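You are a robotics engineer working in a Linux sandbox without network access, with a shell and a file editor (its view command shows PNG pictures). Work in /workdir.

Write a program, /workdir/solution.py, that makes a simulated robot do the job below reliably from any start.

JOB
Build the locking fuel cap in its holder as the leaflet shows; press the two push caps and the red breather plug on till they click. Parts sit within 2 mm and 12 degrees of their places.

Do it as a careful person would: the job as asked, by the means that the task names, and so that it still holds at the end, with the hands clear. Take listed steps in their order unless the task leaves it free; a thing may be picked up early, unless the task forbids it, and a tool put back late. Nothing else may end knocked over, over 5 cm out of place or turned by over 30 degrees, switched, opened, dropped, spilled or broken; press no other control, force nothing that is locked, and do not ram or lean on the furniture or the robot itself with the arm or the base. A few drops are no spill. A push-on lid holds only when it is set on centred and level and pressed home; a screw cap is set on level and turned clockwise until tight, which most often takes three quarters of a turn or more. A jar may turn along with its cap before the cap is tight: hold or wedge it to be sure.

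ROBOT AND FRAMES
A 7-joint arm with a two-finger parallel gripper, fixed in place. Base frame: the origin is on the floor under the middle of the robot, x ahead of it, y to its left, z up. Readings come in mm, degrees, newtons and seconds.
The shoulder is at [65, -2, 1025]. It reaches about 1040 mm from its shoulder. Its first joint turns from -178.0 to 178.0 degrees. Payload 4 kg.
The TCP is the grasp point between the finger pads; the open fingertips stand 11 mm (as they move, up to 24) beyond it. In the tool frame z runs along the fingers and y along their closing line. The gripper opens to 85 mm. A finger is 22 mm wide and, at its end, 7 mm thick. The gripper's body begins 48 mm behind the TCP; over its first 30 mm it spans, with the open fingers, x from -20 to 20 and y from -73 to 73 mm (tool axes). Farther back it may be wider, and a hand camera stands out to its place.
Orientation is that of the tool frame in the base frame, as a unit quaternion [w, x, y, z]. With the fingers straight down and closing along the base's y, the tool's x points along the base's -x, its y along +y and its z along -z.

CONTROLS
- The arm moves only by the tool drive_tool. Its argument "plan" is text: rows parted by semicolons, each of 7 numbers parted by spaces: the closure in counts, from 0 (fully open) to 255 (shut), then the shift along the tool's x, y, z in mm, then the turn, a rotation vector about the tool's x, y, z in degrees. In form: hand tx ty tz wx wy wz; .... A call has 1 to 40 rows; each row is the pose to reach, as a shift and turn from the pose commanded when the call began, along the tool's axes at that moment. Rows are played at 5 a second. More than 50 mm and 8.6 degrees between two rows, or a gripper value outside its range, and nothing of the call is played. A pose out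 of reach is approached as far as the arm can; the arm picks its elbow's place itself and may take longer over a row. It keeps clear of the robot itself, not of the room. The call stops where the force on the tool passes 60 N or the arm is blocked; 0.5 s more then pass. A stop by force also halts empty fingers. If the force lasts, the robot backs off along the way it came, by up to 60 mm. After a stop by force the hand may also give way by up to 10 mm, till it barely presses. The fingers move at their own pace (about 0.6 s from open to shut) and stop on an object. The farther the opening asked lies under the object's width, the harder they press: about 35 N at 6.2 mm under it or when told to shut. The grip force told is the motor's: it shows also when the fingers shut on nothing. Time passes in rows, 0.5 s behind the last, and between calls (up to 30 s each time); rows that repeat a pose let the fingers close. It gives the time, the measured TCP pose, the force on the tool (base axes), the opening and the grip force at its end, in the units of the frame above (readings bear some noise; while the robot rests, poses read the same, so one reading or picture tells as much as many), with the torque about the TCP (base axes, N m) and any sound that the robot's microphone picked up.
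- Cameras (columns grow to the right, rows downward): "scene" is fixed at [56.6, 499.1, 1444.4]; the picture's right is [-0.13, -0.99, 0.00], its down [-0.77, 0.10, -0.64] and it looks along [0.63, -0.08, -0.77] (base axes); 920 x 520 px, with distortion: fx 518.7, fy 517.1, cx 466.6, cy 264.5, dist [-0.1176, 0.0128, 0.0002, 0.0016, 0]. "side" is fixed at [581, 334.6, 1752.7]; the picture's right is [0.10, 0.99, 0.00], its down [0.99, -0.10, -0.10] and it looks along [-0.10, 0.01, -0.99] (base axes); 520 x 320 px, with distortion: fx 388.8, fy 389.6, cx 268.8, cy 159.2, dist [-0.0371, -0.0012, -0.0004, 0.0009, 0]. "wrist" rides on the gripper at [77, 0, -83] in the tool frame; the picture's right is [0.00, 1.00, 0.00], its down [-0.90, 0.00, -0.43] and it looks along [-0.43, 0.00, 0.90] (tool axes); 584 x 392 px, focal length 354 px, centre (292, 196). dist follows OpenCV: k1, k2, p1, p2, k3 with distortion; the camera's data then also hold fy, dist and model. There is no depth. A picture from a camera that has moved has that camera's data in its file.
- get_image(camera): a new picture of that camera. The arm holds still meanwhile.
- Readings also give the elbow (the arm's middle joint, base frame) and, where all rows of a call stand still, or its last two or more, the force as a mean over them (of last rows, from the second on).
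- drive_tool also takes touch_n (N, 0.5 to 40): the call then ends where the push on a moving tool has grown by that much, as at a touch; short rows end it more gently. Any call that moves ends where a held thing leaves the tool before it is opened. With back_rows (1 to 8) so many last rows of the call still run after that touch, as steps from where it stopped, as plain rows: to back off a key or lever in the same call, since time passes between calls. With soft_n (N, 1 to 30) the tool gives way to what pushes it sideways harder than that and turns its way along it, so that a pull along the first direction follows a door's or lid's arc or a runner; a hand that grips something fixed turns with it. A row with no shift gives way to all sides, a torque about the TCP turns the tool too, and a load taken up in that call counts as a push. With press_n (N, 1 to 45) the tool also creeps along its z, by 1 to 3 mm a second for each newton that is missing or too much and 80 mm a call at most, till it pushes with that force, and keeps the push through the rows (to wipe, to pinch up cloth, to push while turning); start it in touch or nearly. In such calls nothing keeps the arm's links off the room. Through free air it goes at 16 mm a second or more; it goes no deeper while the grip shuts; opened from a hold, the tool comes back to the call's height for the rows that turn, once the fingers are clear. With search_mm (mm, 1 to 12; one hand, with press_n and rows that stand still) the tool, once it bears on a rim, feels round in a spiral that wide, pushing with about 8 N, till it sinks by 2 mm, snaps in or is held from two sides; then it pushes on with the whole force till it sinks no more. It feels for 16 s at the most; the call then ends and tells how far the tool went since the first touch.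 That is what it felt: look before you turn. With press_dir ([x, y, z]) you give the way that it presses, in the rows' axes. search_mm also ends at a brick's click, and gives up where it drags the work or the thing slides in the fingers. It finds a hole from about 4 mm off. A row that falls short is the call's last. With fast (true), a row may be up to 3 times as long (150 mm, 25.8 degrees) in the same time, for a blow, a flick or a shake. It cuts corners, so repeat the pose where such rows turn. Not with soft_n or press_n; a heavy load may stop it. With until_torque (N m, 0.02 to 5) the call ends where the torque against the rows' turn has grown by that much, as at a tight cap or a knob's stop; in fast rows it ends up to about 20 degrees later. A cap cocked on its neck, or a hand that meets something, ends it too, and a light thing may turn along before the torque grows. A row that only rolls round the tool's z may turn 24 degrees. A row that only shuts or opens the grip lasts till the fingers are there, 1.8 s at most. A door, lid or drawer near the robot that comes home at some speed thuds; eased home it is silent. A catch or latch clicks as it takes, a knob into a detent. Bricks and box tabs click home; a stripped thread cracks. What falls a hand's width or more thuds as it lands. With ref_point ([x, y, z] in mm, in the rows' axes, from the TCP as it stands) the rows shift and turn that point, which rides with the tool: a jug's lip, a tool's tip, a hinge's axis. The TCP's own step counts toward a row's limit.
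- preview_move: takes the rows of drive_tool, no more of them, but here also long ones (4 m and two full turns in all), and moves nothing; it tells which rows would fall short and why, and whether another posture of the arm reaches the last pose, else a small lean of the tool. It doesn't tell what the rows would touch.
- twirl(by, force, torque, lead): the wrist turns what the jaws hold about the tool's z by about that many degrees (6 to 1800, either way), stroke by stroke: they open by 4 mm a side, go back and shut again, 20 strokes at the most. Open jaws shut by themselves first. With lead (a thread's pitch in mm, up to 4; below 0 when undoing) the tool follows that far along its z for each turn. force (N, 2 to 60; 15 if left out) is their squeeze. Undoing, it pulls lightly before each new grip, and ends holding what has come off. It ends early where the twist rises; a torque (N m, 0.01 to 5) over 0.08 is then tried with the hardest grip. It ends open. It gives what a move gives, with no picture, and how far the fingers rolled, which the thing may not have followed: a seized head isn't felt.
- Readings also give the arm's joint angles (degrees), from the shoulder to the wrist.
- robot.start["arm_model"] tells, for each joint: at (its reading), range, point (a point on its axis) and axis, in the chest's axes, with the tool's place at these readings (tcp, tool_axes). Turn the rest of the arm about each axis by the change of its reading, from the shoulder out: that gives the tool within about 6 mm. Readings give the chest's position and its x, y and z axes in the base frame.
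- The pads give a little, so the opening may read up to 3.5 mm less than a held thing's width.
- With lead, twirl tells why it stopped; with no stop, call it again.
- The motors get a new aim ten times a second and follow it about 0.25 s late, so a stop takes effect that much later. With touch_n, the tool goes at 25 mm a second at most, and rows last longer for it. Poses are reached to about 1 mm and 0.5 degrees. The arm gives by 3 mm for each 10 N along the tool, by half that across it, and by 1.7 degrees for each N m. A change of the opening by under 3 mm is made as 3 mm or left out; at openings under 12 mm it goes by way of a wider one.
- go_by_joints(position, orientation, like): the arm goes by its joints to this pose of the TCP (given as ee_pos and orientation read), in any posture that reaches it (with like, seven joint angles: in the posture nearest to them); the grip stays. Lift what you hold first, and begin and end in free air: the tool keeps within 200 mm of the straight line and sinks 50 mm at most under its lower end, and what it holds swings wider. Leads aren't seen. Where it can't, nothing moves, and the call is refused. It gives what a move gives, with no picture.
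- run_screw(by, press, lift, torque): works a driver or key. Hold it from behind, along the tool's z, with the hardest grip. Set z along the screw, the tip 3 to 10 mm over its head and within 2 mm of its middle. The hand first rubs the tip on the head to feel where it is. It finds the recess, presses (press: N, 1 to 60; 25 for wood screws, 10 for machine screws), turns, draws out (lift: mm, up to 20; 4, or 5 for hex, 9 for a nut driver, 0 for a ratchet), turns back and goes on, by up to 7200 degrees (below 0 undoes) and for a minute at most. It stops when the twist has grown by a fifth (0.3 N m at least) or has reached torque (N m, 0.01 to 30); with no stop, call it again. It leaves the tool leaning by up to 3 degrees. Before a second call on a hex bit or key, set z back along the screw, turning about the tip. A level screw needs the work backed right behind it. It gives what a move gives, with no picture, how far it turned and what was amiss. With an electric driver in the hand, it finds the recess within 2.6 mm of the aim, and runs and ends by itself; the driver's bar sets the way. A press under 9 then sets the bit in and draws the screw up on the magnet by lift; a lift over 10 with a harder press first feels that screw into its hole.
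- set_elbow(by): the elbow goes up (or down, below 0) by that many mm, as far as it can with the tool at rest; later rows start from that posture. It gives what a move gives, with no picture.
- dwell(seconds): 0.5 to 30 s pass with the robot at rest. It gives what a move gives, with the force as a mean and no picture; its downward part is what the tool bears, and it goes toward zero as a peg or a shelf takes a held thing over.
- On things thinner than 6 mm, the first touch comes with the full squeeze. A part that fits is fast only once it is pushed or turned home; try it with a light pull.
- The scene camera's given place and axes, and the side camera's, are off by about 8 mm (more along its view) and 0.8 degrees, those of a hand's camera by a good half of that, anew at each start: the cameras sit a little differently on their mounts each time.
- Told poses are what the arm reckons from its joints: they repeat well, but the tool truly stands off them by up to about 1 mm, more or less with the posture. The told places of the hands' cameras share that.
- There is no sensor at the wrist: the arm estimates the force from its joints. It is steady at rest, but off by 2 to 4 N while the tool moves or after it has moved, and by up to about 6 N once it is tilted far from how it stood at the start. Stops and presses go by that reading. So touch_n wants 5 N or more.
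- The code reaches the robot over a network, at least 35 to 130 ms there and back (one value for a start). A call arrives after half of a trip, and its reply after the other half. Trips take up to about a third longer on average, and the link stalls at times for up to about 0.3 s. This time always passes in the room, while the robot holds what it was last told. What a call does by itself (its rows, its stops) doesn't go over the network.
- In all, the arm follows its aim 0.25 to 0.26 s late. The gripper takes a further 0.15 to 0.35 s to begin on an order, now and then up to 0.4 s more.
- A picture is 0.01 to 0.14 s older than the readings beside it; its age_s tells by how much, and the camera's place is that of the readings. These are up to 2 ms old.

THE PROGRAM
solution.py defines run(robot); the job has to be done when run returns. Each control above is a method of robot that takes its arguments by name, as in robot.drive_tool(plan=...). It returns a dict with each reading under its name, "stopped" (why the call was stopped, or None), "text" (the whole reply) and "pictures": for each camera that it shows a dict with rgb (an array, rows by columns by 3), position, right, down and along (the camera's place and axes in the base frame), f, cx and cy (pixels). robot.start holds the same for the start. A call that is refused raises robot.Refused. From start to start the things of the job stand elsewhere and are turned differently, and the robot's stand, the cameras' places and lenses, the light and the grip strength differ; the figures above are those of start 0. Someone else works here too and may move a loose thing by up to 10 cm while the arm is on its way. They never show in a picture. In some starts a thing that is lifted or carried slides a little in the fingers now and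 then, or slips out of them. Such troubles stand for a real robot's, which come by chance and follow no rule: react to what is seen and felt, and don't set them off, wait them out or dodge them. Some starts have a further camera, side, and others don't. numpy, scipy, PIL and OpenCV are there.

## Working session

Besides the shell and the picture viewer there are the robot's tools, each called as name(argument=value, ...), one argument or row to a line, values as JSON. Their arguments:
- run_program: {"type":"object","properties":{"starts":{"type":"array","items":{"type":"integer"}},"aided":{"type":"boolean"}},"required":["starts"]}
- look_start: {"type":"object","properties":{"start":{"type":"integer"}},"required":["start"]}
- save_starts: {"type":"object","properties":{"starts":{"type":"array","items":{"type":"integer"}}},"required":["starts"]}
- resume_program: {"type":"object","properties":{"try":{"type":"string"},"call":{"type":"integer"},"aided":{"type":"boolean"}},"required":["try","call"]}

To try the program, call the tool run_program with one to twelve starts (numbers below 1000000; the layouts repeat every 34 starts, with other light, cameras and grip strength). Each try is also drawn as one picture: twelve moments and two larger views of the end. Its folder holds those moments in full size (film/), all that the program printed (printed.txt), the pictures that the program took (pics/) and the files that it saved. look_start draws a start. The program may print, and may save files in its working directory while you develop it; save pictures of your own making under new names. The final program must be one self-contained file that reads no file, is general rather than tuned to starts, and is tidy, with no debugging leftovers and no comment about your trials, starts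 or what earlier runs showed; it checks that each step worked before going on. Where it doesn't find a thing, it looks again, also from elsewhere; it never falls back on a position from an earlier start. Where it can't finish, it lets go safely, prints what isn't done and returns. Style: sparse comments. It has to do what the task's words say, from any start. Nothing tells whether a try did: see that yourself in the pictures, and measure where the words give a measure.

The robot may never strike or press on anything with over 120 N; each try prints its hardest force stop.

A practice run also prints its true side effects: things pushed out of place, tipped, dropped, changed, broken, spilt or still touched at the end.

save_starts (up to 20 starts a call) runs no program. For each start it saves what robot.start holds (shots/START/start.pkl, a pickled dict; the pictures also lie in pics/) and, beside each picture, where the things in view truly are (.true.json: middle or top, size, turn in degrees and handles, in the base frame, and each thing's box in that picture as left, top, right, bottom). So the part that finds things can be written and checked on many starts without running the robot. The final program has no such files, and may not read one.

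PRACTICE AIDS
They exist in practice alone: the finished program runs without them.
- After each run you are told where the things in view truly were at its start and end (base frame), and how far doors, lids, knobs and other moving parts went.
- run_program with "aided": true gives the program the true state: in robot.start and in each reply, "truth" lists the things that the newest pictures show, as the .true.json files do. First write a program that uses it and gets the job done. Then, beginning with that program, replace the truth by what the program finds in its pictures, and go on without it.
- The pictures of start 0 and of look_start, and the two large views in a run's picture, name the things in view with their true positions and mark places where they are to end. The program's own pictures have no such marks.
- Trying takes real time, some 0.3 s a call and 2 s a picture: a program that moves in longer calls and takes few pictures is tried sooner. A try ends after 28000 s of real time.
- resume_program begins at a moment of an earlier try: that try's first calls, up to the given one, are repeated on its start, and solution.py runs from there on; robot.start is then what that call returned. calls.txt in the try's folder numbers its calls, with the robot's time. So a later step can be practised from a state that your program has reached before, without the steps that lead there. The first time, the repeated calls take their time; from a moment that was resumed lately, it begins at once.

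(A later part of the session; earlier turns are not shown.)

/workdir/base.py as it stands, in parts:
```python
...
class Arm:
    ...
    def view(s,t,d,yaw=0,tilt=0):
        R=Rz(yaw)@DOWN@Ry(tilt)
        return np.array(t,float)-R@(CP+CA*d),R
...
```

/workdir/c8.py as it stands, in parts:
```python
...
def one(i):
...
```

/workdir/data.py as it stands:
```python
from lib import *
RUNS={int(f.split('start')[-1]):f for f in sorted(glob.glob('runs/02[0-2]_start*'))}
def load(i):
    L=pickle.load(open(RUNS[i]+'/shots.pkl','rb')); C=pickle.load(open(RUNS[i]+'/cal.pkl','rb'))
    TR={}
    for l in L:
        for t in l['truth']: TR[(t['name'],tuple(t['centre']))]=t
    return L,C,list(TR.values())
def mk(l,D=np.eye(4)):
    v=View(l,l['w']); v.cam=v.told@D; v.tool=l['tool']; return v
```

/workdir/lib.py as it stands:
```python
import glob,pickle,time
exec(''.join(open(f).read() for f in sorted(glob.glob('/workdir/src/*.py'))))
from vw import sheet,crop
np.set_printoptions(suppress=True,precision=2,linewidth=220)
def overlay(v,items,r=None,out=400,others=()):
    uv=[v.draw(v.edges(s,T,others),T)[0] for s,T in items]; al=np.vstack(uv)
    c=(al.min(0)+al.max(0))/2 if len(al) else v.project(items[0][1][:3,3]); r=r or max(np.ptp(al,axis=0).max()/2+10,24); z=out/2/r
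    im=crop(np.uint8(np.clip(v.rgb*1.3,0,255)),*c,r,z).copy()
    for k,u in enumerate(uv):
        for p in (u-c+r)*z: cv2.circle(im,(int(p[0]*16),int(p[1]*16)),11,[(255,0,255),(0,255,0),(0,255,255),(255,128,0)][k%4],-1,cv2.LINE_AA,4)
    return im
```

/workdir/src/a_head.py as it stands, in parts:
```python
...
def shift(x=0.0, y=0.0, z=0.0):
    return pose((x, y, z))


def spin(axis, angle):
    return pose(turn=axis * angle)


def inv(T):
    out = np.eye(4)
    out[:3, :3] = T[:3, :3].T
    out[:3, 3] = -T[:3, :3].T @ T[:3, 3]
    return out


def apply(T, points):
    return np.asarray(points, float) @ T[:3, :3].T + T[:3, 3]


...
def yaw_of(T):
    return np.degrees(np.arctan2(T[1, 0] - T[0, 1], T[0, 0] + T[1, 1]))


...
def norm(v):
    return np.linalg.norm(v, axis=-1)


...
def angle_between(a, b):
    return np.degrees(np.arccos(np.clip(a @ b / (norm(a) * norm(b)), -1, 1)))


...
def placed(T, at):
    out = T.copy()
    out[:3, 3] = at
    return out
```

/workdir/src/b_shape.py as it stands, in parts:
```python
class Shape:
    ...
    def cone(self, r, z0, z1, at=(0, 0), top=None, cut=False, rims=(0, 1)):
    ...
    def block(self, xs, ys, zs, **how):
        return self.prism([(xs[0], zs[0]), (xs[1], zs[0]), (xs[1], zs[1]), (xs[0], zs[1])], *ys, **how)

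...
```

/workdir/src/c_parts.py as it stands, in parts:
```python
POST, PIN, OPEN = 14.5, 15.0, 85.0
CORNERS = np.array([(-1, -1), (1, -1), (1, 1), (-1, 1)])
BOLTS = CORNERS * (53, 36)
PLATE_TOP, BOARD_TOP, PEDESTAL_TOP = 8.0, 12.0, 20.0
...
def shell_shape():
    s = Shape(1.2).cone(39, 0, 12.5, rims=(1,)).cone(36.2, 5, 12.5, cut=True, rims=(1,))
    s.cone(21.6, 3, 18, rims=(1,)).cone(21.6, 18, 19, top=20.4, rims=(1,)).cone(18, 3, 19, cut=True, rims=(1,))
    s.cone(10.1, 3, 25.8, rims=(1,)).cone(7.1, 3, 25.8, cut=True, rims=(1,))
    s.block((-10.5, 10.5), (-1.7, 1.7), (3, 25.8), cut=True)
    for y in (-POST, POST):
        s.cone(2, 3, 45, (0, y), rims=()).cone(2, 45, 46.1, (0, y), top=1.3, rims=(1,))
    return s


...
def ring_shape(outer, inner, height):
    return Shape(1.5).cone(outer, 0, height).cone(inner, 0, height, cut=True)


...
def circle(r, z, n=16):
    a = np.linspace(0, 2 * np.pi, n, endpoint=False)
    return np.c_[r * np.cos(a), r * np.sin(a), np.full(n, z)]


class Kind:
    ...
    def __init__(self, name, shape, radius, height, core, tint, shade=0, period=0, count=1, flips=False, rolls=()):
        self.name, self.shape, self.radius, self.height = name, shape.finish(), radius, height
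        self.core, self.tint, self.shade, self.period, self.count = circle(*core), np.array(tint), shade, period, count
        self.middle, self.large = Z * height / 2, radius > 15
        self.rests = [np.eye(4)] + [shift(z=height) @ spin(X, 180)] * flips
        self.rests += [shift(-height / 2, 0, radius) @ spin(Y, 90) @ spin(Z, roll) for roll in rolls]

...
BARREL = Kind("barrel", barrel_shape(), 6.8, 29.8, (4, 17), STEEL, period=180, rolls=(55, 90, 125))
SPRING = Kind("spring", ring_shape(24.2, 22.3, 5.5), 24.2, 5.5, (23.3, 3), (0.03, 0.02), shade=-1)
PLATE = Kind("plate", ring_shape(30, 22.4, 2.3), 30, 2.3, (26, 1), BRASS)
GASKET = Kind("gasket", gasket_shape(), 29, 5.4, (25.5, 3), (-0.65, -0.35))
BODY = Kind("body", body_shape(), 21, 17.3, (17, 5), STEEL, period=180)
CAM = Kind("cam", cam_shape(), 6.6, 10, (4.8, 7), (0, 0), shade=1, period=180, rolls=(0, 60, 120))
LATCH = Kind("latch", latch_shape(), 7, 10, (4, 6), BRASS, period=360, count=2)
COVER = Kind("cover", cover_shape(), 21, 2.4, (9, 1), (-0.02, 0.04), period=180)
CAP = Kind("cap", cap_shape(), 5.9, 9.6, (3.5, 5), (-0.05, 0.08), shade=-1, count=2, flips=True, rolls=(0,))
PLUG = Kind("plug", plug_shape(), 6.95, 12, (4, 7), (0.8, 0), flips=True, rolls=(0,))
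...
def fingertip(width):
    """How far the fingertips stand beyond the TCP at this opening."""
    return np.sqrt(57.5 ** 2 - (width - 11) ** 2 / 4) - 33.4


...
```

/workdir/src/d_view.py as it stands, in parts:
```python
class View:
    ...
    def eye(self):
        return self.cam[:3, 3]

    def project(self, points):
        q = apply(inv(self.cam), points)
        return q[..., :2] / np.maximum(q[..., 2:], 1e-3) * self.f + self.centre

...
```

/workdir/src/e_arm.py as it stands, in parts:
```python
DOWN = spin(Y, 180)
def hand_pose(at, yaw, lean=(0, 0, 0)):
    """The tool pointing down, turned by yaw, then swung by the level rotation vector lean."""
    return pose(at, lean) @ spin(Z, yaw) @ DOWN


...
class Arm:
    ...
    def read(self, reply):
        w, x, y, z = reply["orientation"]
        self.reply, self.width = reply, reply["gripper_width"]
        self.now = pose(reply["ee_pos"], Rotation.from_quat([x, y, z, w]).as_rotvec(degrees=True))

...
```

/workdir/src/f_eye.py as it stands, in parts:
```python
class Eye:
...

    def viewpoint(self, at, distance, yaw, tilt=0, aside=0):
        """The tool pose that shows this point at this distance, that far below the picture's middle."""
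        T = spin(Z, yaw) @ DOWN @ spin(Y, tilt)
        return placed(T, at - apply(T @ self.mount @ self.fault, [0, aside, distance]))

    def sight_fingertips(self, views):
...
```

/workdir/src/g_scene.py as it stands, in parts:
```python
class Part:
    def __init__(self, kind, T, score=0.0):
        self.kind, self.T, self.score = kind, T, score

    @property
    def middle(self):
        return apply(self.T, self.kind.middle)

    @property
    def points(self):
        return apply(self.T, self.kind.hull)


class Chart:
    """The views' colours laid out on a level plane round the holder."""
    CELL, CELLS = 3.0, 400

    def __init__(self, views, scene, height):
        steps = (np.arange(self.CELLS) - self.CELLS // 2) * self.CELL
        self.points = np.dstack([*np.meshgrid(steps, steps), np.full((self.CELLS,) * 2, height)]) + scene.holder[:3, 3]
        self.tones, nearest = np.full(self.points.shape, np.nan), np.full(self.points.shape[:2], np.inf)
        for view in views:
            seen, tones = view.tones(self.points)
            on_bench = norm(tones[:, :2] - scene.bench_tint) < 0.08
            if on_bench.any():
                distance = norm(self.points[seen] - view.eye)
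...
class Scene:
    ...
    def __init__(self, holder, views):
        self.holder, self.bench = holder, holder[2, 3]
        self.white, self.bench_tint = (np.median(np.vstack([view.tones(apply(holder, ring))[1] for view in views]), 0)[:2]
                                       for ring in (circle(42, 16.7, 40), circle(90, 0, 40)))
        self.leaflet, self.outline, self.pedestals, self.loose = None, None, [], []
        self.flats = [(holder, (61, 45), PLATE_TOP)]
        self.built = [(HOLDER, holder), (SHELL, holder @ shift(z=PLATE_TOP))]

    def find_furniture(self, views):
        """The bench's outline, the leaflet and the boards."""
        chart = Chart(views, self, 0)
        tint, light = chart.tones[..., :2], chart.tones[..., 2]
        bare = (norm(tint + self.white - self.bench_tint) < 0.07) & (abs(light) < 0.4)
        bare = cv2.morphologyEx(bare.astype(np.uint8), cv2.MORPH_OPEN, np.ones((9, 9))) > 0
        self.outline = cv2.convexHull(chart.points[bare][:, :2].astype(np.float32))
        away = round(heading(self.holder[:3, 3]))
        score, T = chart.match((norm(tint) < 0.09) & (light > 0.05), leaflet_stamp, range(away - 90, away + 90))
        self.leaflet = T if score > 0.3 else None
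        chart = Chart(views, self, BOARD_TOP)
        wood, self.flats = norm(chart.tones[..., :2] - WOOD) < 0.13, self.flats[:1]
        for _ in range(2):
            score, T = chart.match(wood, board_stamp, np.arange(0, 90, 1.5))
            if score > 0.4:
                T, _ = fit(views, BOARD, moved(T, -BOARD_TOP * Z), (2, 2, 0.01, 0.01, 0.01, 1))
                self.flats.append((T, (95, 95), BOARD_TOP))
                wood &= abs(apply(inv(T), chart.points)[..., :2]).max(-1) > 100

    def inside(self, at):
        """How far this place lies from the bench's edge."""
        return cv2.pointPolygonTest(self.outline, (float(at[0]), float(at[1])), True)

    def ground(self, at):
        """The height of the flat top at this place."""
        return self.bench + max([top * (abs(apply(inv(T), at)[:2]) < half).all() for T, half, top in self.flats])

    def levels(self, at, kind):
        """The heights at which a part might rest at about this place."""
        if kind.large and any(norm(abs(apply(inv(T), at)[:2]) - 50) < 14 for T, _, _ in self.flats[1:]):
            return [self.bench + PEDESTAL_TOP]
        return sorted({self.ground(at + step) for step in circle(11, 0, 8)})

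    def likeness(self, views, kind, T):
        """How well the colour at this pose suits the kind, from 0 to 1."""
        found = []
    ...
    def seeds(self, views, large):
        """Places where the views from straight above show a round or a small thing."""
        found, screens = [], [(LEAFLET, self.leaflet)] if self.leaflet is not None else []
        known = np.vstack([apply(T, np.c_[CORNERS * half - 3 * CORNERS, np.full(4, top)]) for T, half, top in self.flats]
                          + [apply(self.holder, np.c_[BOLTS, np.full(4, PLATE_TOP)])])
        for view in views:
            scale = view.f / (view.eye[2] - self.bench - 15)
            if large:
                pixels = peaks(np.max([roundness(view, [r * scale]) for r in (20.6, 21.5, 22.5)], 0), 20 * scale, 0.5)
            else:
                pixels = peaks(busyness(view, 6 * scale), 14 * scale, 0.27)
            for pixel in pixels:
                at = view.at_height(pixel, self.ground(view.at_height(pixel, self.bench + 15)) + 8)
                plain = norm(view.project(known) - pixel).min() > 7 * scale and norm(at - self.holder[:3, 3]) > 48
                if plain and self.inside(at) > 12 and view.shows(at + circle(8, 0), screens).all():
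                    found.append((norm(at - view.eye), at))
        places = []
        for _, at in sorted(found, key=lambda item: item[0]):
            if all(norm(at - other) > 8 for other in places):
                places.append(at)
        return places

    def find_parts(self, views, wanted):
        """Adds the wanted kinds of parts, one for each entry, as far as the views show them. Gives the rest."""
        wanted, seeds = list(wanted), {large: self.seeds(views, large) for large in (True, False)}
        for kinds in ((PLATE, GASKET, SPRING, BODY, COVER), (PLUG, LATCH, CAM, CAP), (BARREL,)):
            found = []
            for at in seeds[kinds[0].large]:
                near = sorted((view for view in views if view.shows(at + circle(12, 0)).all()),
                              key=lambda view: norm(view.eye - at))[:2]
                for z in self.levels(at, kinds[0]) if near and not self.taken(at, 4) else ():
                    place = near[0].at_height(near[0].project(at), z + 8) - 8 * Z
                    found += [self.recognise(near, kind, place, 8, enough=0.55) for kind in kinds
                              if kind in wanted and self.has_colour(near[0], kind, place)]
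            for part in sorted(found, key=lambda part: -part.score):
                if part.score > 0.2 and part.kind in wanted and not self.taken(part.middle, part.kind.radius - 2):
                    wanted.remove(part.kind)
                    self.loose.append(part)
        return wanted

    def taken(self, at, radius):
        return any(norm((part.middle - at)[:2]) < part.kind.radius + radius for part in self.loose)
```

```bash
cd /workdir; cp -r src /tmp/src_bak; python - <<'E'
import re
def sub(f,a,b):
    s=open(f).read(); assert s.count(a)==1,(f,a,s.count(a)); open(f,'w').write(s.replace(a,b))
f='src/c_parts.py'
sub(f,"""        self.middle, self.large = Z * height / 2, radius > 15
""","""        self.hull = np.vstack([self.shape.lines[::2, :3], Z * height])
        self.middle, self.large = X * (self.hull[:, 0].min() + self.hull[:, 0].max()) / 2 + Z * height / 2, radius > 15
""")
sub(f,"""    s.cone(21.6, 3, 18, rims=(1,)).cone(21.6, 18, 19, top=20.4, rims=(1,)).cone(18, 3, 19, cut=True, rims=(1,))
    s.cone(10.1, 3, 25.8, rims=(1,)).cone(7.1, 3, 25.8, cut=True, rims=(1,))
    s.block((-10.5, 10.5), (-1.7, 1.7), (3, 25.8), cut=True)
    for y in (-POST, POST):
        s.cone(2, 3, 45,""","""    s.cone(21.6, 5, 18, rims=(1,)).cone(21.6, 18, 19, top=20.4, rims=(1,)).cone(18, 5, 19, cut=True, rims=(1,))
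    s.cone(10.1, 5, 25.8, rims=(1,)).cone(7.1, 5, 25.8, cut=True, rims=(1,))
    s.block((-10.5, 10.5), (-1.7, 1.7), (5, 25.8), cut=True)
    for y in (-POST, POST):
        s.cone(2, 5, 45,""")
sub(f,"ring_shape(24.2, 22.3, 5.5), 24.2, 5.5,","ring_shape(24.2, 22.3, 6), 24.2, 6,")
open(f,'a').write('''

def hand_points(width):
    """Points on the outside of the fingers, the palm, the camera and the wrist, in the tool's frame."""
    fingers = [(x, side * (width / 2 + out), fingertip(width) - back) for x in np.linspace(-11, 11, 9)
               for out, back in ((0, 0), (3.5, 0), (7, 0), (0, 8), (14.5, 8), (24, 35)) for side in (-1, 1)]
    palm = [(x, y, z) for x in (-20, 20) for y in np.linspace(-1, 1, 9) * (56 + width / 5) for z in (-48, -78)]
    camera = [(x, y, z) for x in (50, 75, 100) for y in np.linspace(-45, 45, 5) for z in (-70, -115)]
    return np.vstack([fingers, palm, camera, *(circle(47, z) for z in range(-90, -341, -35))])


class Grip:
    """A way to hold a part: the width, the lowest and highest place for the fingertips, and the hand's yaws."""

    def __init__(self, width, low, high, yaws=(0,), offset=0, tilt=40):
        self.width, self.low, self.high, self.yaws, self.offset, self.tilt = width, low, high, yaws, offset, tilt


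class Step:
    """A part's seat in the shell's frame. The part engages depth above it; the fingertips stay above floor."""

    def __init__(self, kind, seat, grip, depth, floor, turns=(0, 180)):
        self.kind, self.seat, self.grip, self.depth, self.floor = kind, seat, grip, depth, floor
        self.seats = [seat @ spin(Z, turn) for turn in turns]


ANY = range(0, 360, 15)
CAP_GRIP, LATCH_GRIP = Grip(11.8, 2.5, 4, tilt=0), Grip(14, 5, 6.5, offset=4, tilt=0)
STEPS = [
    Step(BARREL, shift(z=5), Grip(7, 22.3, 24, (90,), tilt=0), 21, 26.8),
    Step(SPRING, shift(z=5), Grip(48.4, 1.5, 3.5, tilt=20), 14, 13, ANY),
    Step(PLATE, shift(z=11), Grip(60, -1.5, 0.8, tilt=20), 8, 13.5, ANY),
    Step(GASKET, shift(z=13.2), Grip(58, -2.5, 1.5, tilt=20), 5.8, 14, ANY),
    Step(BODY, shift(z=19), Grip(42, 2.5, 4.5, ANY, tilt=20), 27, 20),
    Step(CAM, shift(z=26), Grip(13.2, 6, 7, (90,), tilt=0), 9, 35),
    Step(LATCH, shift(PIN, 0, 26), LATCH_GRIP, 8, 30.7, (0,)),
    Step(LATCH, spin(Z, 180) @ shift(PIN, 0, 26), LATCH_GRIP, 8, 30.7, (0,)),
    Step(COVER, shift(z=36.4), Grip(42, -1.5, 0.8, ANY, tilt=20), 9.8, 36.7),
    Step(CAP, shift(0, POST, 38.8), CAP_GRIP, 7.4, 39.5, (90, 270)),
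    Step(CAP, shift(0, -POST, 38.8), CAP_GRIP, 7.4, 39.5, (90, 270)),
    Step(PLUG, shift(z=36.1), Grip(13.9, 4.5, 7, tilt=0), 2.8, 39.5, (90, 270)),
]
# Grips that serve only to move a standing part to where the hand can take it well.
CARRYING_GRIPS = {
    BARREL: [Grip(13.6, 8, 14, (-30, -15, 0, 15, 30)), Grip(17.6, 8, 12, (90,))],
    SPRING: [Grip(48.4, 1, 4)], PLATE: [Grip(60, 0, 1.2)], GASKET: [Grip(58, 0, 2)], COVER: [Grip(42, 0, 1.2, ANY)],
    BODY: [Grip(42, 2, 5.5, ANY)], CAM: [Grip(13.2, 3, 7, ANY)], CAP: [Grip(11.8, 1.5, 4.5)], PLUG: [Grip(13.9, 4, 8)],
    LATCH: [Grip(14, 3, 6.5), Grip(19.9, 0.5, 0.8, (90,), offset=2.25, tilt=0)],
}
''')
f='src/f_eye.py'
sub(f,'''    def viewpoint(self, at, distance, yaw, tilt=0, aside=0):
        """The tool pose that shows this point at this distance, that far below the picture's middle."""
        T = spin(Z, yaw) @ DOWN @ spin(Y, tilt)
        return placed(T, at - apply(T @ self.mount @ self.fault, [0, aside, distance]))
''','''    def viewpoint(self, at, distance, yaw, tilt=0, lean=(0, 0, 0)):
        """The tool pose that shows this point in the picture's middle at this distance."""
        T = hand_pose((0, 0, 0), yaw, lean) @ spin(Y, tilt)
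        return placed(T, at - apply(T @ self.mount @ self.fault, Z * distance))
''')
f='src/g_scene.py'
sub(f,'''    @property
    def points(self):
        return apply(self.T, self.kind.hull)
''','''    @property
    def points(self):
        return apply(self.T, self.kind.hull)

    @property
    def tilt(self):
        return angle_between(self.T[:3, 2], Z)


class Block:
    """An obstacle: the upright convex prism round some points."""

    def __init__(self, points, T=np.eye(4)):
        points = apply(T, points)
        self.ways = apply(spin(Z, yaw_of(T)), circle(1, 0, 24))[:, :2].T
        self.reach, self.top = (points[:, :2] @ self.ways).max(0), points[:, 2].max()

    def rise(self, points, margin):
        near = (points[:, :2] @ self.ways - self.reach).max(1) < margin
        return (self.top - points[near, 2]).max(initial=-np.inf)
''')
sub(f,'''        self.leaflet, self.outline, self.pedestals, self.loose = None, None, [], []
''','''        self.leaflet, self.outline, self.furniture, self.loose, self.decoys = None, None, [], [], []
''')
sub(f,'''                wood &= abs(apply(inv(T), chart.points)[..., :2]).max(-1) > 100
''','''                wood &= abs(apply(inv(T), chart.points)[..., :2]).max(-1) > 100
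        self.furniture = [Block(np.c_[CORNERS * half, np.full(4, top)], T) for T, half, top in self.flats]
        self.furniture += [Block(circle(r, top, 24), self.holder) for r, top in ((44, 21), (31, 58))]
        self.furniture += [Block(circle(4.2, 10.8) + (*at, 0), self.holder) for at in BOLTS]
        for z in range(0, 265, 24) if self.leaflet is not None else ():
            self.furniture.append(Block([(x, y, z + 24) for x in (z * 139 / 265, 190) for y in (-225, 225)], self.leaflet))

    def obstacles(self, but=None):
        """A function that tells how far points must rise to pass, by a margin, all things but this part."""
        blocks = self.furniture + [Block(part.points) for part in self.loose if part is not but]
        return lambda points, margin: max(self.bench - points[:, 2].min(), *(b.rise(points, margin) for b in blocks))

    def note(self, part):
        """Lists a loose part, and the pedestal if it lies on one."""
        self.loose.append(part)
        if part.kind.large and part.tilt < 3 and abs(part.T[2, 3] - self.bench - PEDESTAL_TOP) < 1:
            self.furniture.append(Block(circle(15 if part.kind.radius < 22 else 25.4, 0, 24), part.T))
''')
sub(f,'''        known = np.vstack([apply(T, np.c_[CORNERS * half - 3 * CORNERS, np.full(4, top)]) for T, half, top in self.flats]
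                          + [apply(self.holder, np.c_[BOLTS, np.full(4, PLATE_TOP)])])
''','''        bolts = apply(self.holder, np.c_[BOLTS, np.full(4, PLATE_TOP)])
''')
sub(f,'''                plain = norm(view.project(known) - pixel).min() > 7 * scale and norm(at - self.holder[:3, 3]) > 48
''','''                plain = norm(view.project(bolts) - pixel).min() > 7 * scale and 48 < norm(at - self.holder[:3, 3]) < 540
''')
sub(f,'''            for part in sorted(found, key=lambda part: -part.score):
                if part.score > 0.2 and part.kind in wanted and not self.taken(part.middle, part.kind.radius - 2):
                    wanted.remove(part.kind)
                    self.loose.append(part)
        return wanted
''','''            for part in sorted(found, key=lambda part: -self.credit(part)):
                if self.credit(part) > 0.15 and part.kind in wanted and not self.taken(part.middle, part.kind.radius - 2):
                    wanted.remove(part.kind)
                    self.loose.append(part)
        return wanted

    def credit(self, part):
        """A find's score, lessened at a board's corner and where a close look showed nothing before."""
        corners = np.vstack([apply(T, np.c_[CORNERS * half, np.full(4, top)]) for T, half, top in self.flats])
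        doubts = sum(kind is part.kind and norm((at - part.middle)[:2]) < 12 for kind, at in self.decoys)
        return part.score * 0.4 ** doubts * (0.6 if norm((corners - part.middle)[:, :2]).min() < 11 else 1)
''')
E
OMP_NUM_THREADS=1 python c8.py
```

```text
0 find  b0.2 b1.2 leaf 0.00 [  3. -93.] 90.0 t 0 3 13 n 31
1 find  b0.8 leaf 0.00 [  0. -93.] 90.0 b2.0 barrel(0.35 d1 t0/0) t 0 3 7 n 24
2 find  b0.9 leaf 0.00 [  0. -95.] 90.0 b1.4 barrel(0.44 d1 t0/0) t 0 2 14 n 35
3 find  b0.9 b1.3 leaf 0.00 [ -0. -93.] 90.0 t 0 4 9 n 22
4 find  b1.2 leaf 0.00 [ -9. -95.] 90.0 b0.4 barrel(0.42 d1 t0/0) t 0 3 13 n 32
5 find  b0.6 leaf 0.00 [ -1. -94.] 90.0 b1.2 barrel(0.34 d1 t0/0) t 0 2 15 n 34
6 find  b1.0 leaf 0.00 [ -5. -95.] 90.0 b2.1 barrel(0.39 d2 t90/90) t 0 3 14 n 28
7 find  b0.8 b0.9 leaf 0.00 [ -2. -95.] 90.0 plug(0.76 d1 t0/90) barrel(0.43 d1 t0/0) t 0 3 7 n 20
8 find  b0.9 leaf 0.00 [ -1. -93.] 90.0 b0.6 plug(0.85 d1 t0/180) barrel(0.40 d1 t0/0) t 0 3 11 n 30
9 find  b1.2 b1.4 leaf 0.00 [ -0. -92.] 91.0 t 0 4 14 n 38
10 find  b0.8 leaf 0.00 [  1. -92.] 91.0 b1.0 t 0 3 9 n 24
11 find  b1.4 leaf 0.00 [ -1. -95.] 90.0 b0.8 t 0 3 13 n 37
12 find  b0.6 leaf 0.00 [  5. -93.] 90.0 b1.5 barrel(0.48 d12 t0/0) t 0 3 13 n 34
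13 find  b1.5 leaf 0.00 [  4. -95.] 90.0 b0.8 plug(0.82 d1 t0/180) barrel(0.45 d2 t0/0) t 0 3 10 n 26
14 find  leaf 0.00 [ -3. -94.] 89.0 b1.3 b0.6 spring(0.44 d4 t0/0) barrel(0.37 d1 t0/0) t 0 3 9 n 22
15 find  b1.5 leaf 0.00 [ -0. -95.] 90.0 b2.4 barrel(0.42 d2 t0/0) t 0 3 9 n 23
16 find  b1.2 leaf 0.00 [  1. -94.] 89.0 b1.6 cap(0.43 d3 t0/89) barrel(0.42 d1 t0/0) t 0 2 14 n 25
17 find  b0.7 b0.8 leaf 0.00 [  3. -94.] 90.0 cap(0.66 d2 t0/180) barrel(0.34 d2 t0/0) t 0 3 13 n 32
18 find  b1.0 leaf 0.00 [ -3. -95.] 90.0 b0.4 t 0 3 14 n 35
19 find  b1.3 leaf 0.00 [ -4. -95.] 90.0 b2.1 barrel(0.45 d1 t0/0) t 0 2 12 n 32
20 find  b1.6 leaf 0.00 [  1. -93.] 91.0 b2.3 t 0 3 8 n 21
21 find  leaf 0.00 [  5. -94.] 90.0 b0.6 b1.5 barrel(0.43 d1 t0/0) t 0 3 15 n 34
22 find  b0.9 leaf 0.00 [ -3. -95.] 90.0 b1.3 body(0.60 d4 t0/13) plug(0.88 d0 t0/180) barrel(0.29 d5 t90/90) t 0 3 14 n 38
23 find  b0.6 b1.0 leaf 0.00 [ -0. -96.] 90.0 barrel(0.45 d2 t0/0) t 0 3 13 n 31
24 find  b1.3 b1.1 leaf 0.00 [-15. -95.] 89.0 t 0 3 15 n 39
25 find  b1.1 leaf 0.00 [ -7. -95.] 90.0 b0.9 barrel(0.39 d1 t0/0) t 0 4 11 n 30
```

```bash
cd /workdir; wc -l src/*.py; python - <<'E'
from data import *
L,C,TR=load(12)
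print([t for t in TR if 'barrel' in t['name'] or 'board' in t['name']])
L,C,TR=load(16)
print([t for t in TR if 'cap' in t['name'] or 'board' in t['name']])
E
```

```text
   75 src/a_head.py
  123 src/b_shape.py
  187 src/c_parts.py
  154 src/d_view.py
   93 src/e_arm.py
  103 src/f_eye.py
  208 src/g_scene.py
  943 total
[{'name': 'fuel cap barrel', 'centre': [689.0, -64.0, 755.0], 'size': [18.0, 14.0, 30.0], 'yaw': -104.0, 'tilt': 0, 'foot_top_z': [740.0, 770.0]}, {'name': 'ring board', 'centre': [394.0, 410.0, 751.0], 'size': [190.0, 190.0, 22.0], 'yaw': -49.0, 'tilt': 0, 'foot_top_z': [740.0, 762.0]}, {'name': 'latch board', 'centre': [699.0, 76.0, 751.0], 'size': [190.0, 190.0, 22.0], 'yaw': -46.0, 'tilt': 0, 'foot_top_z': [740.0, 762.0]}]
[{'name': 'fuel cap barrel', 'centre': [747.0, 32.0, 767.0], 'size': [18.0, 14.0, 30.0], 'yaw': -103.0, 'tilt': 0, 'foot_top_z': [752.0, 782.0]}, {'name': 'push cap', 'centre': [648.0, -62.0, 745.0], 'size': [12.0, 12.0, 10.0], 'yaw': -110.0, 'tilt': 0, 'foot_top_z': [740.0, 749.0]}, {'name': 'push cap', 'centre': [834.0, 214.0, 746.0], 'size': [12.0, 12.0, 10.0], 'yaw': 138.0, 'tilt': 89, 'foot_top_z': [738.0, 754.0]}, {'name': 'fuel cap shell', 'centre': [593.0, 253.0, 771.0], 'size': [78.0, 78.0, 46.0], 'yaw': -45.0, 'tilt': 0, 'foot_top_z': [748.0, 794.0]}, {'name': 'latch board', 'centre': [762.0, 145.0, 751.0], 'size': [190.0, 190.0, 22.0], 'yaw': -43.0, 'tilt': 0, 'foot_top_z': [740.0, 762.0]}, {'name': 'ring board', 'centre': [421.0, 349.0, 751.0], 'size': [190.0, 190.0, 22.0], 'yaw': -43.0, 'tilt': 0, 'foot_top_z': [740.0, 762.0]}]
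```

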